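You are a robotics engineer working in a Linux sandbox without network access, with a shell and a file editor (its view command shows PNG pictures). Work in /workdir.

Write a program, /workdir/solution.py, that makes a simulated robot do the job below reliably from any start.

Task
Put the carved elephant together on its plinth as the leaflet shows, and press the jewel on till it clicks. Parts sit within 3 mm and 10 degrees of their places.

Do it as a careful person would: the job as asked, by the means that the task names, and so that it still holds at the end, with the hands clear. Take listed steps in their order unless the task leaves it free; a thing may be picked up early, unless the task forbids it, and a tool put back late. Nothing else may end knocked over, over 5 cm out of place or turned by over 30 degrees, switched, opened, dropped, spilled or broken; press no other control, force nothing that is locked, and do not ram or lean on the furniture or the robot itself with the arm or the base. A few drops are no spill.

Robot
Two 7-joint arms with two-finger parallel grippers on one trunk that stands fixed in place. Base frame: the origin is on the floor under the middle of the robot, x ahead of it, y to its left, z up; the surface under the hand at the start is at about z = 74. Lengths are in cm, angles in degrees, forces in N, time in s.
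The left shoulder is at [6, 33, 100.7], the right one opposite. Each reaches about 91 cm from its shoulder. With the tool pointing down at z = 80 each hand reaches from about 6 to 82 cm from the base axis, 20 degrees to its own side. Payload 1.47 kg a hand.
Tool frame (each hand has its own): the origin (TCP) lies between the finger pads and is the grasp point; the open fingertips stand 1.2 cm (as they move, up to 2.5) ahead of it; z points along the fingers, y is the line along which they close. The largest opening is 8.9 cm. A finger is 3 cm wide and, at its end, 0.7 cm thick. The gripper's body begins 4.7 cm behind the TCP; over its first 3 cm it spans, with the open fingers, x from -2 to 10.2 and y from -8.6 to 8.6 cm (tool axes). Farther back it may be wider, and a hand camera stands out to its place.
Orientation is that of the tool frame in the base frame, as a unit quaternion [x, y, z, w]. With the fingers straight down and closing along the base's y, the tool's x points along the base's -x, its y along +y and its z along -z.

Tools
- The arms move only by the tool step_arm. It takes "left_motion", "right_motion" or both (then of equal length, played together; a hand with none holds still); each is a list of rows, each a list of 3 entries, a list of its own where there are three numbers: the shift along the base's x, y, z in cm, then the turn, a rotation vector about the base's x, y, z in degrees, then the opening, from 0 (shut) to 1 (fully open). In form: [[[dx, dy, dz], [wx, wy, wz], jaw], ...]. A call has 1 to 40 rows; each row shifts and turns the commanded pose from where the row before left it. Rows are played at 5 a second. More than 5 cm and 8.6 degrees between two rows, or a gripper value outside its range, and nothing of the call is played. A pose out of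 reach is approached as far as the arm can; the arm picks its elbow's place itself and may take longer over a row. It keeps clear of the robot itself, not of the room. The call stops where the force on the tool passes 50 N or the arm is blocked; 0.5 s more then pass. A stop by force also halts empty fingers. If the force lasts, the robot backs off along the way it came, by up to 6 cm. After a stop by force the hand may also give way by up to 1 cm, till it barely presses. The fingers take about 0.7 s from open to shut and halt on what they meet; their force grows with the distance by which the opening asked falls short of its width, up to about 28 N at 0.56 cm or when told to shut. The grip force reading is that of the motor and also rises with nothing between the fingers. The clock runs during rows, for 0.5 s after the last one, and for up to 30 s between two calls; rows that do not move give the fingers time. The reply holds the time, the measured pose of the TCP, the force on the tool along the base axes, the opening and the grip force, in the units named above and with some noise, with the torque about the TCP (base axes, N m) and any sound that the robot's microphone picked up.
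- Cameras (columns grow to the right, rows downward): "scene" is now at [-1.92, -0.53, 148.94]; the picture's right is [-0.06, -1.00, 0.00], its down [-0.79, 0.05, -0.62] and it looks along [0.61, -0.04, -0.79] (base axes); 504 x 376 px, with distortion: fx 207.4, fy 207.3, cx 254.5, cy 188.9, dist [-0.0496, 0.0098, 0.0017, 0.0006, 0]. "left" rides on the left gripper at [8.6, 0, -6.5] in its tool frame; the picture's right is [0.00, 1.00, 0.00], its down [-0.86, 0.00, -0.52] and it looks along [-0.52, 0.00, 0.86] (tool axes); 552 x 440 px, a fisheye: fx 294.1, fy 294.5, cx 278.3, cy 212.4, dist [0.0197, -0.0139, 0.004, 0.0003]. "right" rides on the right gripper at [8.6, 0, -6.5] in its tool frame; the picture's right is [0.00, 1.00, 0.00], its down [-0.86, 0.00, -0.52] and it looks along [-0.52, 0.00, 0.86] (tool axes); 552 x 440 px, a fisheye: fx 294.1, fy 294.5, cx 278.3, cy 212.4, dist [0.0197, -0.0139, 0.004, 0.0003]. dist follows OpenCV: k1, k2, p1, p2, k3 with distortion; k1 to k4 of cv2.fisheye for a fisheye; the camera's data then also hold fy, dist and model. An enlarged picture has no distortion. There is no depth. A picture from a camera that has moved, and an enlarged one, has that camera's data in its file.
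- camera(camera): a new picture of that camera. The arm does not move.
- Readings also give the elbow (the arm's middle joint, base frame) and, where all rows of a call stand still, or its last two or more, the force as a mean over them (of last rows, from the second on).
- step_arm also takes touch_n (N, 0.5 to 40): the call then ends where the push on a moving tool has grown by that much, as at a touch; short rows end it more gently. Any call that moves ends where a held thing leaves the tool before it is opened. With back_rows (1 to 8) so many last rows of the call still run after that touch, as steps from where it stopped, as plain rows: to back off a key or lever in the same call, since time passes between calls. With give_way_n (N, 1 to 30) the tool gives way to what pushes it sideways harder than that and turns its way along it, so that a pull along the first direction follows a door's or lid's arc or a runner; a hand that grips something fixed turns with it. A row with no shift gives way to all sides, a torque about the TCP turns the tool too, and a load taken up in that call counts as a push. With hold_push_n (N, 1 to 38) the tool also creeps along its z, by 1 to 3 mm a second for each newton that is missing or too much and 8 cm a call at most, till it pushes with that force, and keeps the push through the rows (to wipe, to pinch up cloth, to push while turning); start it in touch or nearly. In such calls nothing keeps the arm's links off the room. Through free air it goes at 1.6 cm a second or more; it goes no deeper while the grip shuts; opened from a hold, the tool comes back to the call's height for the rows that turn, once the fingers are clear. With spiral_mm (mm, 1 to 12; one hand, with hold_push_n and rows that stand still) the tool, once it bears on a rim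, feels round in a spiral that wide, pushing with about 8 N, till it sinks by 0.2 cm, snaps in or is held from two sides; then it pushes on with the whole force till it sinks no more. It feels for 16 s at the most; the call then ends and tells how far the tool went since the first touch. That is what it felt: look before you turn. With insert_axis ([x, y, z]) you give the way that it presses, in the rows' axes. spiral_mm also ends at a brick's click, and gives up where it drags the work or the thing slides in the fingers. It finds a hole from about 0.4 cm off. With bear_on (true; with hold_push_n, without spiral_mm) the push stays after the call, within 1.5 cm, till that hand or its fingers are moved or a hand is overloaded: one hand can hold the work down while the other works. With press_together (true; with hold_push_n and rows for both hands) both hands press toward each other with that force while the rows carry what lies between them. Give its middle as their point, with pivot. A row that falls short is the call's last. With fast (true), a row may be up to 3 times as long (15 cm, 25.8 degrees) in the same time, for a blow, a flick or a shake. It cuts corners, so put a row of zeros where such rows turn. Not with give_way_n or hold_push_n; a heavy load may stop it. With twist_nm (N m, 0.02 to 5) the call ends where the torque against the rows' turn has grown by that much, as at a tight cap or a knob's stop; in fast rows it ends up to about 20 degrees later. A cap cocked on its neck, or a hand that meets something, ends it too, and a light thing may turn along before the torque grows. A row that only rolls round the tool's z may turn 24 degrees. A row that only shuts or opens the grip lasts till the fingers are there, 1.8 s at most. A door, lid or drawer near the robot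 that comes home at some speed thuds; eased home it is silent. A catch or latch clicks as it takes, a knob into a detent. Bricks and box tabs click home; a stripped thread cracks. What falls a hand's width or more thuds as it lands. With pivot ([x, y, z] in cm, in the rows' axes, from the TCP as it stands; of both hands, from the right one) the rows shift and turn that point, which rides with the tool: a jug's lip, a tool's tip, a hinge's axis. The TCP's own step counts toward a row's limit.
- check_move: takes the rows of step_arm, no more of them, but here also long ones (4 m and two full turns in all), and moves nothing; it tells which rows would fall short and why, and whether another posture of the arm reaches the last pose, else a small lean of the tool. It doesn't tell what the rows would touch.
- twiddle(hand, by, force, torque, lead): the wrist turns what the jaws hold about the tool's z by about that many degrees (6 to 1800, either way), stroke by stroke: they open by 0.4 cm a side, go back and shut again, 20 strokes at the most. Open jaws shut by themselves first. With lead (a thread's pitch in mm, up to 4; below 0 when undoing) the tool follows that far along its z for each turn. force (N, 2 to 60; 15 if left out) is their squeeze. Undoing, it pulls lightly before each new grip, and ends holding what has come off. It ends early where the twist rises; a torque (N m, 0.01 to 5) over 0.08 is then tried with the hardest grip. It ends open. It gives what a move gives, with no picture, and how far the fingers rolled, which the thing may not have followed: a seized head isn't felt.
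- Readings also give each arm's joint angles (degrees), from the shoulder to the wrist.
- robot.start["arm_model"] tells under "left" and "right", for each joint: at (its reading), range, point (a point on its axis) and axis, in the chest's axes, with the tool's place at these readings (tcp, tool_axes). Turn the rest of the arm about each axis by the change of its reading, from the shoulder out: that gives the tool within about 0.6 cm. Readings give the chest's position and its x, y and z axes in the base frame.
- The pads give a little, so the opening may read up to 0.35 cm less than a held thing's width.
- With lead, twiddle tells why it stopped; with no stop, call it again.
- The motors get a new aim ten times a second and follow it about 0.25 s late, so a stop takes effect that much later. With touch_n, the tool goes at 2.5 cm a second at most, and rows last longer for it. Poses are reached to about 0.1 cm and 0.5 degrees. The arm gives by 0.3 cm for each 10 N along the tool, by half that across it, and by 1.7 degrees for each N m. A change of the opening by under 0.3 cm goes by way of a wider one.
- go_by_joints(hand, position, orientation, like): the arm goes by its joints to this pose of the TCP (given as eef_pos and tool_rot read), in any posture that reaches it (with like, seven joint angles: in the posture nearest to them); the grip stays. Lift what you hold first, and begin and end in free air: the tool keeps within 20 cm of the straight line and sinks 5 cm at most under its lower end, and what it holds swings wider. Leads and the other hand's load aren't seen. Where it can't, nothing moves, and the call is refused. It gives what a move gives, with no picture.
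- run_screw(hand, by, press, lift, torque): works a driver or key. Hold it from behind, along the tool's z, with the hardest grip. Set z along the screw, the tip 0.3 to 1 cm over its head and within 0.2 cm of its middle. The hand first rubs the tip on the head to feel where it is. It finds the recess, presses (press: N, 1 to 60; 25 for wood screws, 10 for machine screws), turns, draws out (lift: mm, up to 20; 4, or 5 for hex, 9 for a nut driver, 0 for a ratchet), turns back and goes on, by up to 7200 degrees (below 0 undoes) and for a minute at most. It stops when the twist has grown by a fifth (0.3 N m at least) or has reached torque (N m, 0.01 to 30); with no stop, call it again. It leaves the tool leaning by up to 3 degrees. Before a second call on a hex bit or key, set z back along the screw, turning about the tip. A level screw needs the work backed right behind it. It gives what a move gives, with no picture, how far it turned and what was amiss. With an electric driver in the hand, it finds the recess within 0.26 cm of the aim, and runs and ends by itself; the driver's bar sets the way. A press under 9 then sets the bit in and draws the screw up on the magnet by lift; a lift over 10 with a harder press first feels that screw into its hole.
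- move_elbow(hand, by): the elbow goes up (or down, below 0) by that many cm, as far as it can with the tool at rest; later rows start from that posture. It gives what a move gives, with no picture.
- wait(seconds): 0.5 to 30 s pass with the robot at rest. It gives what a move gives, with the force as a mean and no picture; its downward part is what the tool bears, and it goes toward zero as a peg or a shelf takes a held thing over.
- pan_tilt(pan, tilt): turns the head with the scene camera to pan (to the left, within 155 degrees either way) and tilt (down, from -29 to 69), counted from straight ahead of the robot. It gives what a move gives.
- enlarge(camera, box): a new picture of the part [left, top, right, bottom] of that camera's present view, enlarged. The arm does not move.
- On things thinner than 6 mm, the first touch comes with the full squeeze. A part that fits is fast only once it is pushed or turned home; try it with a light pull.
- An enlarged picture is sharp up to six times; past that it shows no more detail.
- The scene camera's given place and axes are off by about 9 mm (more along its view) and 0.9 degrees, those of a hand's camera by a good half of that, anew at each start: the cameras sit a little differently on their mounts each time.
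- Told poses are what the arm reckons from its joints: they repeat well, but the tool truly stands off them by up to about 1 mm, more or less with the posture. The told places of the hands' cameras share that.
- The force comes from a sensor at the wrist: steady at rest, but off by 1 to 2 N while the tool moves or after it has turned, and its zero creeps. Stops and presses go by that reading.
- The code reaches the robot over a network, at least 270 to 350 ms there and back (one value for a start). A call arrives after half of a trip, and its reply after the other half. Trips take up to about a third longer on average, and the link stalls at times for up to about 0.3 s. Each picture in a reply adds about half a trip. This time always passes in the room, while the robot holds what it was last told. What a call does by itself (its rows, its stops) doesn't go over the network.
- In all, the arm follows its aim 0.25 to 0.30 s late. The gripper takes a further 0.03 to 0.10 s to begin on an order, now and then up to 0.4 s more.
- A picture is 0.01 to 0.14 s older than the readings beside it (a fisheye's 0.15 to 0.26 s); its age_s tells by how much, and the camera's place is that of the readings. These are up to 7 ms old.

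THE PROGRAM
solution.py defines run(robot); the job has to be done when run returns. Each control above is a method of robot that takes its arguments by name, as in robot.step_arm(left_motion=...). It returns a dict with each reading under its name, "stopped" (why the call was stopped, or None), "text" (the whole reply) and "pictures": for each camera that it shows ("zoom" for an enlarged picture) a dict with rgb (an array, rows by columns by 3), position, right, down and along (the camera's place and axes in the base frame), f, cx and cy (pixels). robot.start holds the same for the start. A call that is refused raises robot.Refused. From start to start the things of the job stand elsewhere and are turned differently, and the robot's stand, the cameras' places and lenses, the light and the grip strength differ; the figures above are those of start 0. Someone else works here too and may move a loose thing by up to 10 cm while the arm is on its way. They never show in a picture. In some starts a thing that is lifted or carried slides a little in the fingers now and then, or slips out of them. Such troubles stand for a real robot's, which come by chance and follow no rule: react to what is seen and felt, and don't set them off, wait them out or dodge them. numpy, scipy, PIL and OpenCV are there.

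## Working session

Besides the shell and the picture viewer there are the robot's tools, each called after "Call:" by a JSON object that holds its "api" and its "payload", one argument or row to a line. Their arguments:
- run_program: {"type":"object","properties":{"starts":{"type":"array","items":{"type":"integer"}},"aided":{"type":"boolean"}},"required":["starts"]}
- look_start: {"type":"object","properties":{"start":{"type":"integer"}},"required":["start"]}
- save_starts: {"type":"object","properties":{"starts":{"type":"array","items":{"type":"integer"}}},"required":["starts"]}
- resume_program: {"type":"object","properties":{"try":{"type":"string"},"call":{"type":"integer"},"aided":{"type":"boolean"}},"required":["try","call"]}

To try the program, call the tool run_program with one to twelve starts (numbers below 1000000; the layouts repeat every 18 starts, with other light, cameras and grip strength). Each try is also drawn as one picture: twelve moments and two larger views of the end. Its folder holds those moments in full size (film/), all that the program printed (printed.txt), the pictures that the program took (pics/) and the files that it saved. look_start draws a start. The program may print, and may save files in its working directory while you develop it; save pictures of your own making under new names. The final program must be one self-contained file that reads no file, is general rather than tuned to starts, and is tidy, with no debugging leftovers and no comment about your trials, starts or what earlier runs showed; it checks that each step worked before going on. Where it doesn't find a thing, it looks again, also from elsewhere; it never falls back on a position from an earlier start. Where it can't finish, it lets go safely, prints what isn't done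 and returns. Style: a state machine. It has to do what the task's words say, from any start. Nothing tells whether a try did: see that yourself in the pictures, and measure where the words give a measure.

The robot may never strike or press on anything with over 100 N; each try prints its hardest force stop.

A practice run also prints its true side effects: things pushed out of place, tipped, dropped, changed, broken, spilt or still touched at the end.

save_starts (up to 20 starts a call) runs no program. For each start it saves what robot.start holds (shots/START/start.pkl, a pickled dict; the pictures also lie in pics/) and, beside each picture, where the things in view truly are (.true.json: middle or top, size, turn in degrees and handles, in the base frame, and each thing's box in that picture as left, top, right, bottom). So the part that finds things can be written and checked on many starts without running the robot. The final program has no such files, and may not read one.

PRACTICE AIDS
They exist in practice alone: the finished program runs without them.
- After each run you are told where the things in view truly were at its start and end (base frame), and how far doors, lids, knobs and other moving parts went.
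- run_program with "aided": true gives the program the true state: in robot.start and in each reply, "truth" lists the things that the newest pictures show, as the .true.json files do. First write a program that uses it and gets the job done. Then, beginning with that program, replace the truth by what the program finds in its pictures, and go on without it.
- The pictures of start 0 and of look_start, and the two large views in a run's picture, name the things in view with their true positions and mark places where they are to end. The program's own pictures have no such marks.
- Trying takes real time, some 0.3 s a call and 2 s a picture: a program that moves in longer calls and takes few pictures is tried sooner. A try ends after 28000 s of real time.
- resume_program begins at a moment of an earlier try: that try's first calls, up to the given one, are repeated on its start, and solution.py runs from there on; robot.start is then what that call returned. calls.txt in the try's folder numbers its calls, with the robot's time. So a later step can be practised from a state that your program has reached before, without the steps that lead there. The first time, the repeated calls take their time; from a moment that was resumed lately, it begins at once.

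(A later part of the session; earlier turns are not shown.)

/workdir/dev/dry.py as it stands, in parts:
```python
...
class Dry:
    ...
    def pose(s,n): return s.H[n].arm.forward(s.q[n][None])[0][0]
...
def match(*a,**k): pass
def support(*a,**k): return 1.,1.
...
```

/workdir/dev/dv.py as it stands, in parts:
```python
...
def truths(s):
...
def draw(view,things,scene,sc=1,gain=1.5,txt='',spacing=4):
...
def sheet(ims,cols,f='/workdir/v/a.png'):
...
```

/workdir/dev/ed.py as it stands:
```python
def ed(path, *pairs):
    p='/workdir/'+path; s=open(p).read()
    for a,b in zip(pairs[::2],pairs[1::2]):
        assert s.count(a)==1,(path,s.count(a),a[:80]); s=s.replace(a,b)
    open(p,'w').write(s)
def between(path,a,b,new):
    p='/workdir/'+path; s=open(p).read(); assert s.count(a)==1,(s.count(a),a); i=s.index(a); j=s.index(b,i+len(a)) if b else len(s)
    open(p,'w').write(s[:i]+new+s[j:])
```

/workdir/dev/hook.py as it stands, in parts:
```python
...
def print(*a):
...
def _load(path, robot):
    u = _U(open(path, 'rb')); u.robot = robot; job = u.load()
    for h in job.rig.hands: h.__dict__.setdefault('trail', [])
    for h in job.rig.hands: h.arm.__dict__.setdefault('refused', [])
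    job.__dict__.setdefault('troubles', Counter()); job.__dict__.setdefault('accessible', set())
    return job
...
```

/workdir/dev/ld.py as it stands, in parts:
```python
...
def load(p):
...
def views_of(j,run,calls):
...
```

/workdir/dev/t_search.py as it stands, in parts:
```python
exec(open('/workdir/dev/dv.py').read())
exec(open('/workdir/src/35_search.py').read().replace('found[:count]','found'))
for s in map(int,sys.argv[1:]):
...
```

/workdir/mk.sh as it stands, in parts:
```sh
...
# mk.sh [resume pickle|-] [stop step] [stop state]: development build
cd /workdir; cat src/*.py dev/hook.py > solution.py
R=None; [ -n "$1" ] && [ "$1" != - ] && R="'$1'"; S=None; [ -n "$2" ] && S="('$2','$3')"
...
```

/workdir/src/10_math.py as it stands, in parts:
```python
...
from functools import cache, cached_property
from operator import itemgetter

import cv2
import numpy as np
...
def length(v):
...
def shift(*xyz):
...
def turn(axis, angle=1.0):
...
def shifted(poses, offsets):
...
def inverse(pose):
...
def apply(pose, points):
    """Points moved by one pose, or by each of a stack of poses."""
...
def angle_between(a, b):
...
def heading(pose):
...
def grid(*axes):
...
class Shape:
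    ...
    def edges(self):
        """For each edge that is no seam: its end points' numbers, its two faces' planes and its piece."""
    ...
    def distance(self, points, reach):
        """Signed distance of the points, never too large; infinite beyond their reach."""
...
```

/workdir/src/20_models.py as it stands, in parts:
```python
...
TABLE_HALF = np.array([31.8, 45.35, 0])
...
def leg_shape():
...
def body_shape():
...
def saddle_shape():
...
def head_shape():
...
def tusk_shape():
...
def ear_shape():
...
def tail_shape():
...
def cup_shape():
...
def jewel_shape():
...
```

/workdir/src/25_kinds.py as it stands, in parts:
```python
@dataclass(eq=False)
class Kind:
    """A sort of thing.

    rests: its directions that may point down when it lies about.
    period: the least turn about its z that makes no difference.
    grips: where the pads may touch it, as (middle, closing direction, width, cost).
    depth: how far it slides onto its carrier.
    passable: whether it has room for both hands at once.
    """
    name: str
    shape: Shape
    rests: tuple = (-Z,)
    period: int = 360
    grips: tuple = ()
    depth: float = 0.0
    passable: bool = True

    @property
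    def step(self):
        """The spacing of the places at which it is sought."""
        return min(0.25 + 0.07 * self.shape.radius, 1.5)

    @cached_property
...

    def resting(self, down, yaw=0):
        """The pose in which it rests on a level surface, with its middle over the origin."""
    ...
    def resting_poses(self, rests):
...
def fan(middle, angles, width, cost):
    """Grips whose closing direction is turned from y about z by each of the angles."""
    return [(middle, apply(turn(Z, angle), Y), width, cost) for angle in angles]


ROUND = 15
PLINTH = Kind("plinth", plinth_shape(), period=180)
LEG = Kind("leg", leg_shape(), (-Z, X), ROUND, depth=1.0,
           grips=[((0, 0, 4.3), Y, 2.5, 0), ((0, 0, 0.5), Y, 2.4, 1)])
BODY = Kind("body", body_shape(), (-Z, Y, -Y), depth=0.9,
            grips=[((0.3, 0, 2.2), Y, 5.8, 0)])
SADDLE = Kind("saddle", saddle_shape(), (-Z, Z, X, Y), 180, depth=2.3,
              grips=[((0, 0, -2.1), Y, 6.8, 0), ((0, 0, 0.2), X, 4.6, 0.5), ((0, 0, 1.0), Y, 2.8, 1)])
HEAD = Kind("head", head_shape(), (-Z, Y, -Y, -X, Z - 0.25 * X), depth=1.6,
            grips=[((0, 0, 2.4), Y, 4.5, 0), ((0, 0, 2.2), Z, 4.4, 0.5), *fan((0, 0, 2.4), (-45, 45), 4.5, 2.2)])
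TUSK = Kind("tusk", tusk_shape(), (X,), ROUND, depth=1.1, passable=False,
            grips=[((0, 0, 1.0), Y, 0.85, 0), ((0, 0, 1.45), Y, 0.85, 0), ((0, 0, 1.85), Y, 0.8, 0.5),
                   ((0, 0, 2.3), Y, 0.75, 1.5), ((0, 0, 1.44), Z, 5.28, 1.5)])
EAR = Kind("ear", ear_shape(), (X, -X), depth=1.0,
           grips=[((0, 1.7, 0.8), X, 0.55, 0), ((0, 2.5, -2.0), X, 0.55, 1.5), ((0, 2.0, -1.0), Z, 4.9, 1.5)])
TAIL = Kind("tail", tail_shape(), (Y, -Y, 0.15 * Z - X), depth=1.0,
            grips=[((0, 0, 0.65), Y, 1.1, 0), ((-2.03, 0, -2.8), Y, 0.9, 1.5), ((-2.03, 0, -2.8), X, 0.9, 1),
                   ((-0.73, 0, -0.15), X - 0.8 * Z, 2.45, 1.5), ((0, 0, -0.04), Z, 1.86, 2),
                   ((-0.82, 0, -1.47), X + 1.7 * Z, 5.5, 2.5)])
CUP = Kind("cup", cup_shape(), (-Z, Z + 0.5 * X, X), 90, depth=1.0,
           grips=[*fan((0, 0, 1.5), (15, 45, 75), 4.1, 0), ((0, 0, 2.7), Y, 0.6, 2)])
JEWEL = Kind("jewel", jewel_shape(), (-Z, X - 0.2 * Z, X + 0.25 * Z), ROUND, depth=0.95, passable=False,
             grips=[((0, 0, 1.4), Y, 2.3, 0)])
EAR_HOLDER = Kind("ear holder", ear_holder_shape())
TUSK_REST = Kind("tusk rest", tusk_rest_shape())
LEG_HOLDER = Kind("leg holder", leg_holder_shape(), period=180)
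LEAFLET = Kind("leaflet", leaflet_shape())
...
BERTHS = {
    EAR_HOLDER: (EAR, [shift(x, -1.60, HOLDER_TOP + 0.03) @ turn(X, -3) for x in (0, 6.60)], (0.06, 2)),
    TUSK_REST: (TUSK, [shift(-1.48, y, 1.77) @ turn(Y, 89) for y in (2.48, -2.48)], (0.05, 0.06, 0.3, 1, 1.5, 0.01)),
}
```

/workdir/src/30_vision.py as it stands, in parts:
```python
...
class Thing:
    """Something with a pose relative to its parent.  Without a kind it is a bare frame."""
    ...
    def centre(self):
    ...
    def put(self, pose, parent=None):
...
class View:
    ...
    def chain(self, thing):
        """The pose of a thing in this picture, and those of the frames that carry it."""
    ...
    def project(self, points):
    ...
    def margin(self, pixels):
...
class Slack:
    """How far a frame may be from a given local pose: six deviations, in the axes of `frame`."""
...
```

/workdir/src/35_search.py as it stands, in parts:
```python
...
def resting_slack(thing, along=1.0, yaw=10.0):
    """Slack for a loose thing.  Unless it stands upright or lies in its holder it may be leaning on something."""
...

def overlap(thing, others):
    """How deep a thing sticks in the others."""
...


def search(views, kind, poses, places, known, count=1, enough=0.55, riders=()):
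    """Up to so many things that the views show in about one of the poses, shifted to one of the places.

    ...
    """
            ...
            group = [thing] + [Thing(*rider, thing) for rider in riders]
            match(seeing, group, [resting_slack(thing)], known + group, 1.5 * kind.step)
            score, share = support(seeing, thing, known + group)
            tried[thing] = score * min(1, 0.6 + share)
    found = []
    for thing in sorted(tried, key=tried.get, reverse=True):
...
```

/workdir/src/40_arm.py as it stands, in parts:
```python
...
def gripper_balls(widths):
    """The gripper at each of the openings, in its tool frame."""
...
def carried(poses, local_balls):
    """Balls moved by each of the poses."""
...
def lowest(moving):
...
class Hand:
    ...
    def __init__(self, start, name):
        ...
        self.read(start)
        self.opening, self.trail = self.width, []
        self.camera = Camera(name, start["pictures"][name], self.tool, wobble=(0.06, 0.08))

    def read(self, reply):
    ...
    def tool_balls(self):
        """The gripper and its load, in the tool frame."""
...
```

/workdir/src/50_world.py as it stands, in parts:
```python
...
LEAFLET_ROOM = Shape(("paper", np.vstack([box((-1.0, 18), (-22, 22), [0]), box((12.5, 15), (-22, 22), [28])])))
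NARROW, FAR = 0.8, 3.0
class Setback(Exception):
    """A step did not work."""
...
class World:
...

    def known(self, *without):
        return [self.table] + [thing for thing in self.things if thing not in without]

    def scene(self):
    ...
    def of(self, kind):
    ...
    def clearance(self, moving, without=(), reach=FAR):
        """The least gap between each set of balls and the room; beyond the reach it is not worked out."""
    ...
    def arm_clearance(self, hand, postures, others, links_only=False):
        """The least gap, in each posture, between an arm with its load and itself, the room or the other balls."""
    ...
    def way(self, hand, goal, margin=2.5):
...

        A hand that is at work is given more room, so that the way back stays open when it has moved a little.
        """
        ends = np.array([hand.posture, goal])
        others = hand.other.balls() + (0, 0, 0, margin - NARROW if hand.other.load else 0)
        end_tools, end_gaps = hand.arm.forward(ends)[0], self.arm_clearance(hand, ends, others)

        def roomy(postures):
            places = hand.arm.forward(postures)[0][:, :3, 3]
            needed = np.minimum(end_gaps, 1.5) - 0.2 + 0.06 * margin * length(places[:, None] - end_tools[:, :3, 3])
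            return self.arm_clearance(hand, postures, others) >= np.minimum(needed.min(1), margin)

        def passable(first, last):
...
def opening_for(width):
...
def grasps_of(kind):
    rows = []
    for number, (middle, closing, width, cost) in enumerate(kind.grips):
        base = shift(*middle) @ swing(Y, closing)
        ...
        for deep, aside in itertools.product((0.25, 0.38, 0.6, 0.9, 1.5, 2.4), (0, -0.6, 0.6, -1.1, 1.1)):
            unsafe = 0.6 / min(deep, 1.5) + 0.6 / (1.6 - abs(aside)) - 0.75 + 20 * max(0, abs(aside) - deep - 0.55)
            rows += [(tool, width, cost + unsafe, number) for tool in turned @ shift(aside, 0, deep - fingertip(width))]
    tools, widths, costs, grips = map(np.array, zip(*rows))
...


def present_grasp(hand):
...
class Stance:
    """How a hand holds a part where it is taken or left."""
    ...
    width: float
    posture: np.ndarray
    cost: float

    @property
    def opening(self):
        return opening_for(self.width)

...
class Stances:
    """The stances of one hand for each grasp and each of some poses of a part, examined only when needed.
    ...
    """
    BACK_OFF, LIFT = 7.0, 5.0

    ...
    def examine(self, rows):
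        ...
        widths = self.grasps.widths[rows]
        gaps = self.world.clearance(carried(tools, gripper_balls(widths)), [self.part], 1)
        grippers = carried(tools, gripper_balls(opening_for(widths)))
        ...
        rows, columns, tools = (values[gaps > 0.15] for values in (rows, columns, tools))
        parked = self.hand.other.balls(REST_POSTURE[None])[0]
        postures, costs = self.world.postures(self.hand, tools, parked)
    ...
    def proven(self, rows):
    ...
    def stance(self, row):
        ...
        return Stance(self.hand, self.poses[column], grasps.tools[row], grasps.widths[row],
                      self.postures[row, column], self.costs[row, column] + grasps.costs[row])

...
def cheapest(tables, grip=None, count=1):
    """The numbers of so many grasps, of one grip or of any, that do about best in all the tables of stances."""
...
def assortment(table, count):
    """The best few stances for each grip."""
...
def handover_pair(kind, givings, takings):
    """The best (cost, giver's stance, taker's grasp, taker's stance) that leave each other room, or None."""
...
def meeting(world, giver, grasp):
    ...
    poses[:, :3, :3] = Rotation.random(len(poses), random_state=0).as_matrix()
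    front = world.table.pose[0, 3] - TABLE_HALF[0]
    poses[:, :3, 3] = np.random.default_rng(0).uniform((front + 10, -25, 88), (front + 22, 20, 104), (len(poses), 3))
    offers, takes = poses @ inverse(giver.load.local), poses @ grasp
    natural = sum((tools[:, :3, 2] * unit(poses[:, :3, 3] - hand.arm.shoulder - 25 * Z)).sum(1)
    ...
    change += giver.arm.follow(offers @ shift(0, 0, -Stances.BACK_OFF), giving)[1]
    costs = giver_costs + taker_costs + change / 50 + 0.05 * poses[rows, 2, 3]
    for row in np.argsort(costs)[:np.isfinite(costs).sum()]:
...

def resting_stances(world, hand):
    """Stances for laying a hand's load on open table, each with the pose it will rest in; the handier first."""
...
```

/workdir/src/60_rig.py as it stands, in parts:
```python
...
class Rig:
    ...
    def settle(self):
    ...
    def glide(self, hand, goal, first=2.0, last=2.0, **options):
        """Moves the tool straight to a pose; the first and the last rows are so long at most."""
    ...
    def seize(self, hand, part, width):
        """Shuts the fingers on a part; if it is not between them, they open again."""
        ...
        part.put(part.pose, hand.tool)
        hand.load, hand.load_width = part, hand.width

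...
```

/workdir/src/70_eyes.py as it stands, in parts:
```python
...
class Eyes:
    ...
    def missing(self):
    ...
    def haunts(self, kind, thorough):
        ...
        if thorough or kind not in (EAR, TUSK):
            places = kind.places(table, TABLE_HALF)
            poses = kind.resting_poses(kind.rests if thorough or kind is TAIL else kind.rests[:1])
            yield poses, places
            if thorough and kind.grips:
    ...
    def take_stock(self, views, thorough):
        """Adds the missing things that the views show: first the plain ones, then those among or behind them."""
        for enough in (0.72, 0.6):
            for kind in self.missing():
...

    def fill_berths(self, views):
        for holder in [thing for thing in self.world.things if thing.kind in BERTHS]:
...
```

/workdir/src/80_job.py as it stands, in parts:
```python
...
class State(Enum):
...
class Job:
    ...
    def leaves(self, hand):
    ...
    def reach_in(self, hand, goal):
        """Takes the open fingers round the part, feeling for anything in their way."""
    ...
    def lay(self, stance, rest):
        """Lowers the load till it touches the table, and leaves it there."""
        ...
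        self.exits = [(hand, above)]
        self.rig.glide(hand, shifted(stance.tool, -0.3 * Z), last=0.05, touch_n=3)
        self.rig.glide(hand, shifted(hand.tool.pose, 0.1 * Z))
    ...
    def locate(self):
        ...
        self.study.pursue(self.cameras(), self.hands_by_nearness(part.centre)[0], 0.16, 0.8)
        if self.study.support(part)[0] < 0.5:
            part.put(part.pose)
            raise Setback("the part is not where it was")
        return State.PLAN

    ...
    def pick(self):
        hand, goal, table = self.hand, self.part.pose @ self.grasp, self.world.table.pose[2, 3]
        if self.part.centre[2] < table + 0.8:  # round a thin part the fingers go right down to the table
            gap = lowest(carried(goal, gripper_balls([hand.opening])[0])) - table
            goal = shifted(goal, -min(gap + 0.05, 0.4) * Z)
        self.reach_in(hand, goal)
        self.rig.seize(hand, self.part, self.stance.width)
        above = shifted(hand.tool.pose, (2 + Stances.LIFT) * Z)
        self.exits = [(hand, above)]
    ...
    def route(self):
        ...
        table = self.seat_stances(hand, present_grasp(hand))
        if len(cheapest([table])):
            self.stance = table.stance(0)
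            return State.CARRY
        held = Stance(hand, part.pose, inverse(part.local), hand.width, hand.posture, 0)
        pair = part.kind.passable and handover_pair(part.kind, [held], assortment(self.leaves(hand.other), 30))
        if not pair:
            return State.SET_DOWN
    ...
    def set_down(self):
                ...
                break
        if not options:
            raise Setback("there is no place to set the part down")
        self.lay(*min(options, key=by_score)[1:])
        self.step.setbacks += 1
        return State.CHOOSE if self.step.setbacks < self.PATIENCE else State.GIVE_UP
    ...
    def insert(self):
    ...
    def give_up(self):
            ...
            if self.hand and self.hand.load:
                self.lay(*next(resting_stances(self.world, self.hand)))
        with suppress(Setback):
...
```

```bash
cd /workdir; cp -r src /tmp/src_ctx5; cat > /tmp/e.py <<'EOF'
exec(open('/workdir/dev/ed.py').read())
ed('src/10_math.py','from operator import itemgetter\n','from operator import itemgetter\nfrom typing import NamedTuple\n')
ed('src/25_kinds.py',
'''@dataclass(eq=False)
class Kind:''','''class Grip(NamedTuple):
    """Where the pads may touch a part.  The more ticklish, the more it matters that this is well inside their edges."""
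    middle: tuple
    closing: np.ndarray
    width: float
    cost: float = 0.0
    ticklish: float = 1.0


@dataclass(eq=False)
class Kind:''',
'''    grips: where the pads may touch it, as (middle, closing direction, width, cost).
''','',
'return [(middle, apply(turn(Z, angle), Y), width, cost) for angle in angles]','return [Grip(middle, apply(turn(Z, angle), Y), width, cost) for angle in angles]')
between('src/25_kinds.py','LEG = Kind("leg"','EAR_HOLDER = Kind','''LEG = Kind("leg", leg_shape(), (-Z, X), ROUND, depth=1.0,
           grips=[Grip((0, 0, 4.3), Y, 2.5), Grip((0, 0, 0.5), Y, 2.4, 1)])
BODY = Kind("body", body_shape(), (-Z, Y, -Y), depth=0.9,
            grips=[Grip((0.3, 0, 2.2), Y, 5.8)])
SADDLE = Kind("saddle", saddle_shape(), (-Z, Z, X, Y), 180, depth=2.3,
              grips=[Grip((0, 0, -2.1), Y, 6.8), Grip((0, 0, 0.2), X, 4.6, 0.5), Grip((0, 0, 1.0), Y, 2.8, 1)])
HEAD = Kind("head", head_shape(), (-Z, Y, -Y, -X, Z - 0.25 * X), depth=1.6,
            grips=[Grip((0, 0, 2.4), Y, 4.5), Grip((0, 0, 2.2), Z, 4.4, 0.5), *fan((0, 0, 2.4), (-45, 45), 4.5, 2.2)])
TUSK = Kind("tusk", tusk_shape(), (X,), ROUND, depth=1.1, passable=False,
            grips=[*[Grip((0, 0, z), Y, width, cost, 0.4) for z, width, cost in
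                     ((1.0, 0.85, 0), (1.45, 0.85, 0), (1.85, 0.8, 0.5), (2.3, 0.75, 1.5))],
                   Grip((0, 0, 1.44), Z, 5.28, 0.5, 3)])
EAR = Kind("ear", ear_shape(), (X, -X), depth=1.0,
           grips=[Grip((0, 1.7, 0.8), X, 0.55), Grip((0, 2.5, -2.0), X, 0.55, 1.5), Grip((0, 2.0, -1.0), Z, 4.9, 1.5)])
TAIL = Kind("tail", tail_shape(), (Y, -Y, 0.15 * Z - X), depth=1.0,
            grips=[Grip((0, 0, 0.65), Y, 1.1, 0, 0.6), Grip((0, 0, -0.04), Z, 1.86, 0.5, 0.6),
                   *[Grip((-2.03, 0, -2.9), closing, 0.9, 1.2, 3) for closing in (X, Y, X + Y, X - Y)],
                   Grip((-0.73, 0, -0.15), X - 0.8 * Z, 2.45, 1.5, 1.5),
                   Grip((-0.82, 0, -1.47), X + 1.7 * Z, 5.5, 2, 3)])
CUP = Kind("cup", cup_shape(), (-Z, Z + 0.5 * X, X), 90, depth=1.0,
           grips=[*fan((0, 0, 1.5), (15, 45, 75), 4.1, 0), Grip((0, 0, 2.7), Y, 0.6, 2)])
JEWEL = Kind("jewel", jewel_shape(), (-Z, X - 0.2 * Z, X + 0.25 * Z), ROUND, depth=0.95, passable=False,
             grips=[Grip((0, 0, 1.4), Y, 2.3)])
''')
ed('src/50_world.py',
'''    for number, (middle, closing, width, cost) in enumerate(kind.grips):''','''    for number, (middle, closing, width, cost, ticklish) in enumerate(kind.grips):''',
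'''            unsafe = 0.6 / min(deep, 1.5) + 0.6 / (1.6 - abs(aside)) - 0.75 + 20 * max(0, abs(aside) - deep - 0.55)
''','''            unsafe = ticklish * (0.6 / min(deep, 1.5) + 0.6 / (1.6 - abs(aside)) - 0.75)
            unsafe += 20 * ticklish ** 2 * max(0, abs(aside) - deep - 0.55)
''',
'''    posture: np.ndarray
    cost: float

''','''    posture: np.ndarray
    cost: float = 0.0
    grip: int = 0

''',
'self.costs[row, column] + grasps.costs[row])','self.costs[row, column] + grasps.costs[row], grasps.grips[row])',
'BACK_OFF, LIFT = 7.0, 5.0','BACK_OFF, LIFT, GRAZE = 7.0, 5.0, -0.05')
between('src/50_world.py','''        gaps = self.world.clearance(carried(tools, gripper_balls(widths))''','''        parked = self.hand.other''','''        shut, opened = (carried(tools, gripper_balls(opening)) for opening in (widths, opening_for(widths)))
        moves = [(opened, -back * tools[:, :3, 2]) for back in (0, 1.5, 3.5, self.BACK_OFF)]
        moves += [(shut, np.tile(out * self.outlet + up * self.LIFT * Z, (len(rows), 1)))
                  for out, up in ((0, 0), (1, 0), (1, 0.5), (1, 1))]
        gaps = np.ones(len(rows))
        for grippers, move in moves:
            live = np.flatnonzero(gaps > self.GRAZE)
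            moved = grippers[live] + np.insert(move[live], 3, 0, axis=1)[:, None]
            spare = self.world.clearance(moved, [self.part], 1.4) - 0.12 * length(move[live])
            gaps[live] = np.minimum(gaps[live], spare)
        self.costs[rows, columns] += np.interp(gaps, (self.GRAZE, 0.15, 0.5), (10, 1.8, 0), left=np.inf)

        rows, columns, tools = (values[gaps >= self.GRAZE] for values in (rows, columns, tools))
''')
ed('src/50_world.py','live = np.flatnonzero(gaps > self.GRAZE)','live = np.flatnonzero(gaps >= self.GRAZE)',
'''    def known(self, *without):''','''    @property
    def front(self):
        return self.table.pose[0, 3] - TABLE_HALF[0]

    def known(self, *without):''',
'''        A hand that is at work is given more room, so that the way back stays open when it has moved a little.
''','''        A hand that is at work is given more room, so that the way back stays open when it has moved a little.
        Unless the way has to be narrow, a load is kept well inside the table's edge.
''',
'''self.arm_clearance(hand, ends, others)

''','''self.arm_clearance(hand, ends, others)
        brink = min(self.front + 14, end_tools[:, 0, 3].min() - 3) if hand.load and margin > NARROW else -np.inf

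''',
'''            return self.arm_clearance(hand, postures, others) >= np.minimum(needed.min(1), margin)
''','''            clear = self.arm_clearance(hand, postures, others) >= np.minimum(needed.min(1), margin)
            return clear & (places[:, 0] > brink)
''',
'''    front = world.table.pose[0, 3] - TABLE_HALF[0]
    poses[:, :3, 3] = np.random.default_rng(0).uniform((front + 10, -25, 88), (front + 22, 20, 104), (len(poses), 3))
''','''    poses[:, :3, 3] = world.front * X + np.random.default_rng(0).uniform((12, -25, 86), (28, 25, 104), (len(poses), 3))
''',
'change / 50 + 0.05 * poses[rows, 2, 3]','change / 50 + 0.06 * (poses[rows, 2, 3] - poses[rows, 0, 3])')
between('src/50_world.py','def resting_stances(',None,'''def open_spots(world, hand):
    """Places on the table with room for a hand's load, the handier first."""
    part, table = hand.load, world.table.pose
    spots = apply(table, grid(np.arange(-24, 5, 2), np.arange(-30, 31, 2), [0]))
    skins = np.vstack([apply(thing.pose, thing.shape.skin) for thing in world.known(part)[1:]])
    room = (cdist(spots[:, :2], skins[:, :2]) - 0.3 * (skins[:, 2] - table[2, 3])).min(1)
    merits = (np.minimum(room, 7) - 0.12 * length((spots - (52, 0.3 * hand.arm.shoulder[1], 0))[:, :2])
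              - 0.3 * np.maximum(0, world.front + 16 - spots[:, 0]))
    merits[room < 0.7 * part.shape.radius] = -np.inf
    while np.isfinite(merits).any():
        spot = spots[merits.argmax()]
        merits[length(spots - spot) < 7] = -np.inf
        yield spot


def resting_stances(world, hand):
    """Stances for laying a hand's load on open table, each with the pose it will rest in."""
    part = hand.load
    gripper = carried(inverse(part.local), np.vstack(gripper_balls([hand.width, opening_for(hand.width)])))
    for spot, quarter in itertools.product(open_spots(world, hand), (0, 180, 90, 270)):
        rests = np.array([shift(*spot) @ part.kind.resting(down, quarter + yaw) @ spin for down in part.kind.rests
                          for yaw in (0, -30, 30) for spin in part.kind.spins])
        drops = np.maximum(0, spot[2] + 0.15 - lowest(carried(rests, gripper)))
        rests, drops = (values[drops <= min(drops.min() + 0.05, 0.8)] for values in (rests, drops))
        if len(rests):
            options = Stances(world, hand, part, present_grasp(hand), shifted(rests, np.outer(drops, Z)), 2 * Z)
            if len(cheapest([options])):
                yield options.stance(0), rests[options.proven(0).argmin()]


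def leaning_stances(world, hand):
    """The same for a load that cannot be laid flat as it is held: it is brought as low as may be, to settle by itself."""
    part = hand.load
    tools = np.array([turn(Z, yaw) @ turn(Y, 180 + pitch) @ turn(X, roll) for yaw, pitch, roll in
                      grid(range(0, 360, 45), range(-60, 61, 20), range(-40, 41, 20))])
    tools = shifted(tools, np.outer(0.1 - lowest(carried(tools, hand.tool_balls())), Z))
    heights = (tools @ part.local @ np.append(part.shape.centre, 1))[:, 2]
    for spot in open_spots(world, hand):
        poses = shifted(tools[heights <= np.quantile(heights, 0.25)], spot) @ part.local
        options = Stances(world, hand, part, present_grasp(hand), shifted(poses, 0.3 * Z), 2 * Z)
        if len(cheapest([options])):
            yield options.stance(0), poses[options.proven(0).argmin()]
''')
ed('src/35_search.py',
'''def overlap(thing, others):''','''def leaning_slack(thing):
    """Slack for a part that may have come to rest on or against another."""
    return Slack(thing, (0.7, 0.7, 0.4, 10, 10, 10), frame=inverse(thing.pose) @ shift(*thing.centre))


def overlap(thing, others):''',
'''            match(seeing, group, [resting_slack(thing)], known + group, 1.5 * kind.step)
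            score, share = support(seeing, thing, known + group)
            tried[thing] = score * min(1, 0.6 + share)
''','''            tried[thing] = settle(seeing, group, known + group)
''',
'''def search(views, kind''','''def settle(views, group, scene):
    """Fits a loose thing, with what rides on it; if it fits poorly at rest it may lean.  Tells how well it fits."""
    thing, fits = group[0], []
    for slack_of, handicap in ((resting_slack, 0), (leaning_slack, 0.08)):
        match(views, group, [slack_of(thing)], scene, 1.5 * thing.kind.step)
        score, share = support(views, thing, scene)
        fits.append((score * min(1, 0.55 + share) - handicap, thing.local))
        if score > 0.72 or not thing.kind.grips:
            break
    score, thing.local = max(fits, key=by_score)
    return score


def search(views, kind''')
ed('src/70_eyes.py',
'''            places = kind.places(table, TABLE_HALF)
            poses''','''            places = kind.places(table, TABLE_HALF)
            places = places[LEAFLET_ROOM.distance(apply(inverse(self.world.of(LEAFLET)[0].pose), places + Z), 1) > 0]
            poses''',
'''        for enough in (0.72, 0.6):''','''        for enough in (0.72, 0.6)[-len(self.missing()):]:''',
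'''    def fill_berths(self, views):''','''    def reconsider(self, study):
        """Seeks a loose part anew, in all its resting poses, if close views do not bear it out well."""
        part, kind = study.subject, study.subject.kind
        score = study.support(part)[0]
        if score < 0.75:
            places = kind.places(np.append(part.centre[:2], self.world.table.pose[2, 3]), (3, 3, 0))
            for view in study.views[-2:]:
                for found in search([view], kind, kind.resting_poses(kind.rests), places, self.world.known(part)):
                    fit = settle(study.views, [found], self.world.known(part))
                    if fit > score + 0.05:
                        score = fit
                        part.put(found.pose, self.world.table)
                        study.slacks[0] = resting_slack(part)

    def fill_berths(self, views):''')
ed('src/60_rig.py','hand.load, hand.load_width = part, hand.width','hand.load, hand.load_width, hand.tries = part, hand.width, 0')
ed('src/40_arm.py','self.opening, self.trail = self.width, []','self.opening, self.trail, self.tries = self.width, [], 0')
ed('src/80_job.py',
'''        if self.study.support(part)[0] < 0.5:
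            part.put(part.pose)
            raise Setback("the part is not where it was")
        return State.PLAN''','''        self.eyes.reconsider(self.study)
        if self.study.support(part)[0] < 0.5:
            part.put(part.pose)
            raise Setback("the part is not where it was")
        sunk = self.world.table.pose[2, 3] - apply(part.pose, part.shape.points)[:, 2].min()
        part.put(shifted(part.pose, max(sunk, 0) * Z), part.parent)
        return State.PLAN''',
'''        hand, goal, table = self.hand, self.part.pose @ self.grasp, self.world.table.pose[2, 3]
        if self.part.centre[2] < table + 0.8:  # round a thin part the fingers go right down to the table
            gap = lowest(carried(goal, gripper_balls([hand.opening])[0])) - table
            goal = shifted(goal, -min(gap + 0.05, 0.4) * Z)
        self.reach_in(hand, goal)
        self.rig.seize(hand, self.part, self.stance.width)
''','''        hand, part, goal = self.hand, self.part, self.part.pose @ self.grasp
        if part.centre[2] < self.world.table.pose[2, 3] + 0.8 or part.kind.grips[self.stance.grip].ticklish > 1:
            sinkings = np.arange(0, 0.41, 0.05)  # round a thin part the fingers go as far down as they can
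            lower = carried(np.array([shifted(goal, -down * Z) for down in sinkings]), gripper_balls([hand.opening]))
            gaps = self.world.clearance(lower, [part])
            goal = shifted(goal, -sinkings[gaps > min(gaps[0] - 0.08, 0)].max() * Z)
        self.reach_in(hand, goal)
        self.rig.seize(hand, part, self.stance.width)
''',
'''        if len(cheapest([table])):
            self.stance = table.stance(0)
            return State.CARRY
        held = Stance(hand, part.pose, inverse(part.local), hand.width, hand.posture, 0)
        pair = part.kind.passable and handover_pair(part.kind, [held], assortment(self.leaves(hand.other), 30))
        if not pair:''','''        hand.tries += 1
        if len(cheapest([table])) and table.stance(0).cost < 19 - 3 * hand.tries:
            self.stance = table.stance(0)
            return State.CARRY
        held = Stance(hand, part.pose, inverse(part.local), hand.width, hand.posture)
        pair = part.kind.passable and handover_pair(part.kind, [held], assortment(self.leaves(hand.other), 30))
        if not pair or hand.tries > 3:''',
'''        if not options:
            raise Setback("there is no place to set the part down")
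        self.lay(*min(options, key=by_score)[1:])
''','''        choice = min(options, key=by_score)[1:] if options else next(leaning_stances(world, self.hand), None)
        if not choice:
            raise Setback("there is no place to set the part down")
        self.lay(*choice)
''',
'''                self.lay(*next(resting_stances(self.world, self.hand)))''','''                ways = (stances(self.world, self.hand) for stances in (resting_stances, leaning_stances))
                self.lay(*next(itertools.chain(*ways)))''',
'self.rig.glide(hand, shifted(stance.tool, -0.3 * Z), last=0.05, touch_n=3)','self.rig.glide(hand, shifted(stance.tool, -0.4 * Z), last=0.05, touch_n=3)')
ed('dev/hook.py',"    for h in job.rig.hands: h.__dict__.setdefault('trail', [])","    for h in job.rig.hands: h.__dict__.setdefault('trail', []); h.__dict__.setdefault('tries', 0)")
EOF
python3 /tmp/e.py; grep -n -A12 "def shifted\|def distance\|def swing" src/10_math.py; ./mk.sh -; cat dev/dry.py; cat dev/t_search.py
```

```text
65:def shifted(poses, offsets):
66-    poses = poses.copy()
67-    poses[..., :3, 3] += offsets
68-    return poses
69-
70-
71-def pose_from(origin, axes):
72-    return shift(*origin) @ turn(Rotation.from_matrix(np.transpose(axes)).as_rotvec(degrees=True))
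73-
74-
75-def inverse(pose):
76-    return np.linalg.inv(pose)
77-
--
102:def swing(a, b):
103-    """The shortest turn that takes direction a to direction b."""
104-    axis = np.cross(a, b)
105-    if length(axis) < 1e-6:
106-        axis = np.cross(a, X if abs(unit(a)[0]) < 0.9 else Y)
107-    return turn(unit(axis), angle_between(a, b))
108-
109-
110-def heading(pose):
111-    return np.degrees(np.arctan2(pose[1, 0], pose[0, 0]))
112-
113-
114-def grid(*axes):
--
171:    def distance(self, points, reach):
172-        """Signed distance of the points, never too large; infinite beyond their reach."""
173-        result = np.full(len(points), np.inf)
174-        rows = np.flatnonzero(box_distance(points, self.lows.min(0), self.highs.max(0)) < reach)
175-        points, reach = np.float32(points[rows]), np.broadcast_to(reach, len(result))[rows]
176-        for low, high, planes in zip(self.lows, self.highs, self.planes):
177-            outside = box_distance(points, low, high)
178-            near = np.flatnonzero(outside < reach)
179-            for batch in np.array_split(near, 1 + len(near) // 4000):
180-                gap = (planes[:, :3] @ points[batch].T + planes[:, 3:]).max(0)
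181-                gap = np.where(gap > 0, np.maximum(gap, outside[batch]), gap)
182-                result[rows[batch]] = np.minimum(result[rows[batch]], gap)
183-        return result
"""dry run of the state machine with a kinematic robot and perfect sight: dry.py RUN_startS/sNNNN ..."""
exec(open('/workdir/dev/ld.py').read())
def about(p,m): return shift(*p)@m@shift(*-p)
class Dry:
    class Refused(Exception): pass
    def __init__(s,job): s.job=job; s.start={}; s.q={h.name:h.posture.copy() for h in job.rig.hands}; s.w={h.name:h.width for h in job.rig.hands}; s.H={h.name:h for h in job.rig.hands}; s.clock=0; s.pics=0
    def pose(s,n): return s.H[n].arm.forward(s.q[n][None])[0][0]
    def reply(s,stopped=None):
        r=dict(stopped=stopped,text='heard: snap',clock=s.clock)
        for n in s.q: P=s.pose(n); r.update({n+'_eef_pos':P[:3,3],n+'_tool_rot':Rotation.from_matrix(P[:3,:3]).as_quat(),n+'_joint angles':s.q[n],n+'_contact_force':[0,0,0],n+'_width':round(s.w[n],2)})
        return r
    def wait(s,seconds): s.clock+=.9; return s.reply()
    def go_by_joints(s,hand,position,orientation,like): s.clock+=1.2+np.abs(s.q[hand]-like).max()/55; s.q[hand]=np.array(like); return s.reply()
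    def enlarge(s,camera,box):
        c=s.job.eyes.head if camera=='scene' else s.H[camera].camera; P=c.carrier.pose@c.mount; s.pics+=1
        return dict(text="",pictures=dict(zoom=dict(rgb=np.zeros((c.size[1],c.size[0],3),np.uint8),f=c.focal*.7,cx=c.centre[0],cy=c.centre[1],position=P[:3,3],right=P[:3,0],down=P[:3,1],along=P[:3,2])))
    def step_arm(s,left_motion=None,right_motion=None,**kw):
        n='left' if left_motion else 'right'; rows=left_motion or right_motion; h=s.H[n]; st=s.job.state.name; s.clock+=.9+.2*len(rows)
        d=np.sum([r[0] for r in rows],0); w=np.sum([r[1] for r in rows],0); stop=None; assert len(rows)<=40 and max(length(np.array(r[1])) for r in rows)<8.6
        if kw and h.load and st in('INSERT','SET_DOWN','PRESS'):
            left=s.job.step.error(h.load)[1] if st!='SET_DOWN' else (h.balls()[:-h.bulk]@(0,0,1,-1)).min()-s.job.world.table.pose[2,3]
            if length(d)>left: d=unit(d)*left; stop='touch'
        if length(d)+length(w)>1e-3:
            P=s.pose(n); G=shifted(about(P[:3,3],turn(w))@P,d); q,c=h.arm.follow(G[None],s.q[n])
            if np.isfinite(c[0]): s.q[n]=q[0]
            else: s.notes.append('short@'+st)
        o=rows[-1][2]*FULL_OPENING; s.w[n]=o if o>0 else s.w[n] if h.load else s.job.stance.width if st in('PICK','HAND_OVER') else 0
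        return s.reply(stop)
def match(*a,**k): pass
def support(*a,**k): return 1.,1.
_sheet=lambda *a,**k:None
_look=Eyes.look
def _look2(s,camera,point,radius):
    if _look(s,camera,point,radius): v=s.imagine(camera,camera.lens.pose[:3,3],point,radius); v.camera=camera; return v
Eyes.look=_look2
def dry(p,prep=None):
    global _LOG,print
    job=load(p); _LOG=open('/workdir/v/dry_%s.txt'%p.split('/')[0].split('start')[1],'w'); r=Dry(job); r.notes=[]; job.rig.robot=_Robot(r); t0=time.time(); _D['calls']=0
    print=lambda *a:(log('!!',*a),r.notes.append(' '.join(a)[:70]))
    if not job.steps[1].part:
        pl=job.steps[0].part
        if pl.pose[:2,0]@pl.centre[:2]>0: pl.local=pl.local@turn(Z,180)
        job.steps=leaflet_steps(pl,job.rig.hands[0].arm.shoulder); job.state=State.CHOOSE
    if prep: prep(job)
    job.run(); _dump(job,'/workdir/runs/dry/%s.pkl'%p.split('/')[0].split('start')[1]); T=open(_LOG.name).read()
    builtins.print(p,'sim %.0f calls %d pics %d cpu %.0f'%(r.clock,_D['calls'],r.pics,time.time()-t0),'HO',re.findall(r'HAND_OVER (.*?) \(',T),'SD',re.findall(r'SET_DOWN (.*?) \(',T),dict(Counter(r.notes)),'costs',[c for c in re.findall(r'stance \w+ cost (\S+)',T) if float(c)>4],flush=True)
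if 'dry.py' in sys.argv[0]:
    for p in sys.argv[1:]: dry(p)
exec(open('/workdir/dev/dv.py').read())
exec(open('/workdir/src/35_search.py').read().replace('found[:count]','found'))
for s in map(int,sys.argv[1:]):
    S,st,last=pickle.load(open(f'runs/008_start{s}/scene.pkl','rb'))
    p=S[0]['pic']; neck=Thing(None,told(p)); lens=Thing(parent=neck)
    K=np.array([[p['f'],0,p['cx']],[0,p['fy'],p['cy']],[0,0,1]])
    full=View(lens,p['f'],(p['cx'],p['cy']),(504,376),cv2.undistort(p['rgb'],K,np.array(p['dist'])))
    V=[View(lens,z['pic']['f'],(z['pic']['cx'],z['pic']['cy']),(504,376),z['pic']['rgb']) for z in S[1:]]
    t0=time.time()
    lf=search([full],LEAFLET,[turn(Z,a) for a in range(-20,21,5)],LEAFLET.places((75,-5,74),(25,25,0)),[],1,.3)[:1]
    r=search([full],TABLE,[turn(Z,a) for a in (-3,0,3)],TABLE.places((65,-5,74),(20,20,0)),[],1,.2); table=r[0]
    match([full],[table],[Slack(table,(2,2,1.5,1,1,2))],lf,3);match(V,[table],[Slack(table,(2,2,1.5,1,1,2))],lf,1)
    print(s,'table',[round(float(a.score),2) for a in r[:3]],twist(table.pose),np.round(support(V,table,lf),2),round(time.time()-t0,1))
    flat=shift(*table.pose[:2,3],74)@turn(Z,heading(table.pose)); lens.put(flat@inverse(table.pose)@lens.pose,neck); table.local=flat
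    known=[table]; c=table.pose[:3,3]
    T=truths(s); line=''
    for kind,n in ((LEAFLET,1),(PLINTH,1),(SADDLE,1),(BODY,1),(HEAD,1),(LEG,4),(JEWEL,1),(CUP,1),(EAR_HOLDER,1),(LEG_HOLDER,1),(TUSK_REST,1),(EAR,2),(TUSK,2),(TAIL,1)):
        t0=time.time()
        if kind is LEAFLET: r=search([full],kind,[turn(Z,a) for a in range(-20,21,5)],kind.places(c,TABLE_HALF),known,1,.3)
        elif kind is EAR:
            h=[t for t in known if t.kind is EAR_HOLDER][0]; r=search(V,kind,[turn(Z,heading(h.pose)+a) for a in (0,180)],np.vstack([kind.places(p,(.5,.5,0)) for p in apply(h.pose,HOLDER_SLOTS)]),known,2,.3)
        elif kind is TUSK:
            h=[t for t in known if t.kind is TUSK_REST][0]; p=h.pose[:3,3]+1.35*Z; r=search(V,kind,[kind.resting(X,heading(h.pose)+a) for a in (0,180)],kind.places(p,(4,4,0)),[t for t in known if t is not h],2,.3)
        else: r=search(V,kind,kind.resting_poses(kind.rests if kind in(LEG,TAIL) else kind.rests[:1]),kind.places(c,TABLE_HALF),known,n,.3)
        out=[]
        for k,t in enumerate(r[:n+1]):
            d=min([(length(t.centre[:2]-x['centre'][:2])) for x in T if x['name'].endswith(kind.name)]+[99])
            out.append(('%.2f' if k<n else '[%.2f]')%t.score+('(%.0f)'%d if 3<d<99 and k<n else ''))
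        known+=r[:n]
        line+=' | %s %s %.0fs'%(kind.name,' '.join(out),time.time()-t0)
    print(line)
    sheet([draw(v,known,known,gain=1.2) for v in V],3,f'v/s{s}.png')
```

```bash
cd /workdir; cat > dev/t_stock.py <<'EOF'
exec(open('/workdir/dev/ld.py').read())
_sheet=lambda *a,**k:None; log=lambda *a:None
for run in sys.argv[1:]:
    j=load(run+'/s0010_CAL'); w=j.world; old=w.things; w.things=old[:1]; V=views_of(j,run,range(5,11)); t0=time.time()
    j.eyes.take_stock(V,False)
    if j.eyes.missing(): j.eyes.take_stock(V,True)
    out=[]
    for t in w.things[1:]:
        d=min([length(t.centre-o.centre) for o in old if o.kind is t.kind]+[99]); s=support(V,t,w.scene())
        if d>.15 or s[0]<.72: out.append('%s d%.1f s%.2f/%.2f t%.0f'%(t.kind.name,d,*s,angle_between(t.pose[:3,2],Z)))
    print(run,'%.0fs'%(time.time()-t0),len(old),len(w.things),out,[k.name for k in j.eyes.missing()],flush=True)
EOF
cat > /tmp/t.py <<'EOF'
exec(open('/workdir/dev/ld.py').read())
_sheet=lambda *a,**k:None
j=load('020_start12/s0388_CHOOSE'); w=j.world
V=views_of(j,'020_start12',range(333,339)); t0=time.time(); j.eyes.take_stock(V,True); print(time.time()-t0)
EOF
export OMP_NUM_THREADS=1 OPENBLAS_NUM_THREADS=1; (python3 /tmp/t.py; python3 dev/t_stock.py 020_start{6,7,9,10,11,12,14} )& python3 dev/t_stock.py 020_start{15,16,18,19,22} 019_start{2,3,5}; wait
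```

```text
   0    0.0   stock head 0.83 [ 50. -13.] MISSING []
12.210522890090942
020_start15 28s 19 19 [] []
020_start6 29s 19 19 ['body d1.0 s0.88/0.85 t2', 'leg d0.4 s0.87/1.00 t3'] []
020_start16 40s 19 19 ['plinth d0.0 s0.69/1.00 t0', 'tusk d0.0 s0.69/0.89 t89', 'saddle d0.0 s0.61/1.00 t0', 'ear d1.1 s0.90/0.63 t46'] []
020_start7 41s 19 19 ['body d0.5 s0.82/0.87 t2'] []
020_start18 37s 19 19 ['ear d0.0 s0.55/0.86 t4', 'leg d0.2 s0.85/0.95 t1'] []
020_start9 37s 19 19 ['body d0.6 s0.88/0.87 t1'] []
020_start19 37s 19 19 ['body d0.9 s0.88/0.86 t1'] []
020_start22 35s 19 19 ['body d0.9 s0.88/0.85 t1'] []
020_start10 75s 19 19 ['plinth d0.0 s0.72/1.00 t0', 'body d0.4 s0.84/0.85 t1', 'tail d0.0 s0.62/0.56 t101'] []
019_start2 48s 19 19 ['tusk d0.0 s0.68/0.90 t89', 'body d0.0 s0.72/1.00 t0'] []
020_start11 52s 19 19 ['saddle d0.0 s0.69/1.00 t0'] []
019_start3 45s 19 19 ['plinth d0.0 s0.71/0.96 t0'] []
020_start12 48s 19 19 ['ear d0.0 s0.72/0.90 t5', 'plinth d0.0 s0.68/1.00 t0'] []
019_start5 46s 19 19 ['body d0.4 s0.83/0.86 t2', 'jewel d0.3 s0.92/0.76 t3'] []
020_start14 42s 19 19 ['plinth d0.0 s0.69/1.00 t0'] []
```

```bash
cd /workdir; cat > /tmp/e.py <<'EOF'
exec(open('/workdir/dev/ed.py').read())
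between('src/35_search.py','def settle(','def search(','''def settle(views, group, scene):
    """Fits a loose thing with what rides on it: at rest, or leaning if that is much better.  Tells how well it fits."""
    thing = group[0]

    def fitted(slack, handicap=0.0):
        match(views, group, [slack], scene, 1.5 * thing.kind.step)
        score, share = support(views, thing, scene)
        return score * min(1, 0.55 + share) - handicap, thing.local

    fits = [fitted(resting_slack(thing))]
    if fits[0][0] < 0.72 and thing.kind.grips:
        level = shifted(thing.local, thing.centre * (-1, -1, 0))
        fits.append(fitted(leaning_slack(thing), 0.08))
        if fits[1][0] > max(fits[0][0], 0.5):
            thing.local = shift(*thing.centre[:2], 0) @ turn(Z, heading(thing.local @ inverse(level))) @ level
            fits.append(fitted(resting_slack(thing)))
    best, thing.local = max(fits, key=by_score)
    return best


''')
EOF
python3 /tmp/e.py; export OMP_NUM_THREADS=1 OPENBLAS_NUM_THREADS=1; (python3 /tmp/t.py; python3 dev/t_stock.py 020_start{6,7,9,10} )& python3 dev/t_stock.py 020_start{16,18,19} 019_start5; wait; python3 - <<'EOF'
exec(open('/workdir/dev/dv.py').read())
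for s in range(18):
    print(s,[(t['name'],t['centre'],t.get('tilt')) for t in truths(s) if (t.get('tilt') or 0)>6 and 'tusk' not in t['name'] and not('tail' in t['name'] and t['centre'][2]<74.7)], [(t['name'],t['centre']) for t in truths(s) if t['name'].endswith('tusk') and abs(t['centre'][2]-75.8)>.2])
EOF
```

```text
   0    0.0   stock head 0.83 [ 50. -13.] MISSING []
18.15827512741089
020_start16 40s 19 19 ['plinth d0.0 s0.69/1.00 t0', 'tusk d0.0 s0.69/0.89 t89', 'saddle d0.0 s0.61/1.00 t0', 'ear d1.1 s0.90/0.63 t46'] []
020_start6 27s 19 19 ['body d1.0 s0.88/0.85 t2', 'leg d0.4 s0.87/1.00 t3'] []
020_start18 28s 19 19 ['ear d0.0 s0.55/0.86 t4'] []
020_start7 28s 19 19 ['body d0.5 s0.82/0.87 t2'] []
020_start19 28s 19 19 ['body d0.9 s0.88/0.86 t1'] []
020_start9 33s 19 19 ['body d0.6 s0.88/0.87 t1'] []
019_start5 31s 19 19 ['body d0.4 s0.83/0.86 t2', 'jewel d0.3 s0.92/0.76 t3'] []
020_start10 74s 19 19 ['plinth d0.0 s0.72/1.00 t0', 'body d0.4 s0.84/0.85 t1', 'tail d0.0 s0.62/0.56 t101'] []
0 [] []
1 [] []
2 [] []
3 [] []
4 [('elephant tail', [68.9, -11.0, 75.1], 100)] []
5 [] []
6 [] []
7 [] []
8 [] []
9 [('elephant tail', [34.0, -43.9, 75.2], 77)] []
10 [('elephant leg', [72.9, 25.3, 75.2], 90), ('elephant tail', [63.9, -32.3, 75.1], 105)] []
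11 [] []
12 [] []
13 [] []
14 [] []
15 [] []
16 [] []
17 [] []
```

```bash
cd /workdir; cat > /tmp/e.py <<'EOF'
exec(open('/workdir/dev/ed.py').read())
between('src/35_search.py','def settle(','def search(','''def settle(views, group, scene):
    """Fits a loose thing with what rides on it: at rest, or leaning if that is much better.  Tells how well it fits."""
    thing = group[0]

    def fitted(slack):
        match(views, group, [slack], scene, 1.5 * thing.kind.step)
        score, share = support(views, thing, scene)
        return score * min(1, 0.55 + share)

    resting = fitted(resting_slack(thing))
    if resting > 0.72 or not thing.kind.grips:
        return resting
    level, middle = thing.local, thing.centre
    leaning = fitted(leaning_slack(thing)) - 0.08
    change = thing.local @ inverse(level)
    if leaning < resting:
        thing.local = level
    elif angle_between(change[:3, 2], Z) < 7:
        thing.local = shift(*thing.centre[:2], middle[2]) @ turn(Z, heading(change)) @ shifted(level, -middle)
        fitted(resting_slack(thing))
    return max(resting, leaning)


''')
EOF
python3 /tmp/e.py; export OMP_NUM_THREADS=1 OPENBLAS_NUM_THREADS=1; cat > /tmp/t2.py <<'EOF'
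import sys; sys.argv[1:]=['020_start16']
exec(open('/workdir/dev/t_stock.py').read())
for t in w.of(EAR)+w.of(EAR_HOLDER): print(t.centre,t.parent.kind.name)
print([(t['name'],t['centre'],t.get('tilt')) for t in truths(16) if 'ear' in t['name']])
c=w.of(EAR_HOLDER)[0].centre; v=max(V,key=lambda v:v.margin(v.project(c))); sheet([draw(v,w.things,w.scene(),1.6)],1)
EOF
(python3 /tmp/t.py; python3 dev/t_stock.py 020_start6 )& python3 /tmp/t2.py; wait
```

```text
   0    0.0   stock head 0.83 [ 50. -13.] MISSING []
13.993703603744507
020_start16 40s 19 19 ['plinth d0.0 s0.69/1.00 t0', 'tusk d0.0 s0.69/0.89 t89', 'saddle d0.0 s0.61/1.00 t0', 'ear d1.1 s0.90/0.63 t46'] []
[ 58.14 -31.16  78.13] ear holder
[ 72.4  -36.55  73.55] table
[ 58.1  -31.16  76.6 ] table
[('ear holder', [58.7, -31.0, 76.6], 0), ('elephant ear', [58.8, -31.0, 78.1], 3), ('elephant ear', [58.8, -24.4, 78.1], 3)]
020_start6 33s 19 19 ['body d0.0 s0.68/1.00 t0', 'leg d0.0 s0.69/1.00 t0'] []
```

View /workdir/v/a.png

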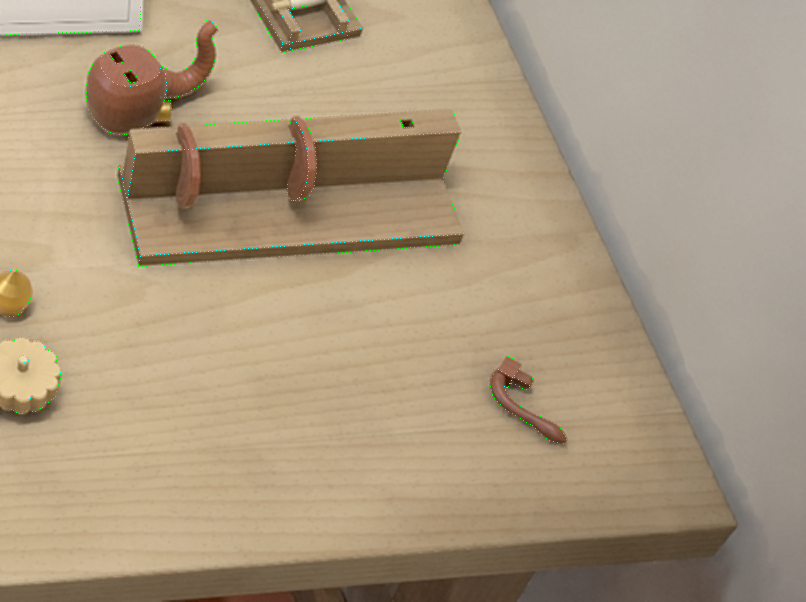

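```bash
cd /workdir; export OMP_NUM_THREADS=1 OPENBLAS_NUM_THREADS=1; cat > /tmp/t2.py <<'EOF'
import sys; sys.argv[1:]=['020_start16']
exec(open('/workdir/dev/t_stock.py').read())
print([(t.centre,t.parent.kind.name) for t in old if t.kind is EAR])
e=w.of(EAR)[1]; print([np.round(v.support(e,w.scene()),2) for v in V], [v.project(e.centre) for v in V])
h=w.of(EAR_HOLDER)[0]; b=Thing(EAR,BERTHS[EAR_HOLDER][1][1],h); print(b.centre,heading(h.pose),support(V,b,w.scene()), support(V,h,w.scene()))
ims=[]
for t in (e,b):
    v=max(V,key=lambda v:v.support(t,w.scene())[1]); c=(3*v.project(t.centre)).astype(int); im=draw(v,[t],w.scene(),3,spacing=3)
    ims.append(np.pad(im,((200,200),(200,200),(0,0)))[c[1]:c[1]+400,c[0]:c[0]+400])
sheet(ims,2)
EOF
python3 /tmp/t2.py; sed -n 120,128p src/20_models.py
```

```text
020_start16 30s 19 19 ['plinth d0.0 s0.69/1.00 t0', 'tusk d0.0 s0.69/0.89 t89', 'saddle d0.0 s0.61/1.00 t0', 'ear d1.1 s0.90/0.63 t46'] []
[(array([ 58.14, -31.16,  78.13]), 'ear holder'), (array([ 73.2 , -36.31,  74.26]), 'table')]
[array([0., 0.]), array([0., 0.]), array([0.9 , 0.57]), array([0., 0.]), array([0., 0.]), array([0.9 , 0.63])] [array([962.67, 228.6 ]), array([636.23, 249.07]), array([284.36, 269.95]), array([875.96, -16.9 ]), array([545.68,  -1.55]), array([193.34,  24.52])]
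[ 58.19 -24.56  78.16] 89.63153462299252 (np.float64(0.7156922069301257), np.float64(0.8888888888888888)) (np.float64(0.9254216292632333), np.float64(0.9825783972125436))


def ear_holder_shape():
    return Shape(
        ("oak", post((0, 9.50, 3.50), (1, 9.50, 3.50))),
        ("oak", post((1, 9.50, 0.90), (HOLDER_TOP, 9.50, 0.90)) - 1.60 * Y),
        ("hole", square_hole(0, 0.33, 0.33) + (-6.60, -1.60, HOLDER_TOP)))
```

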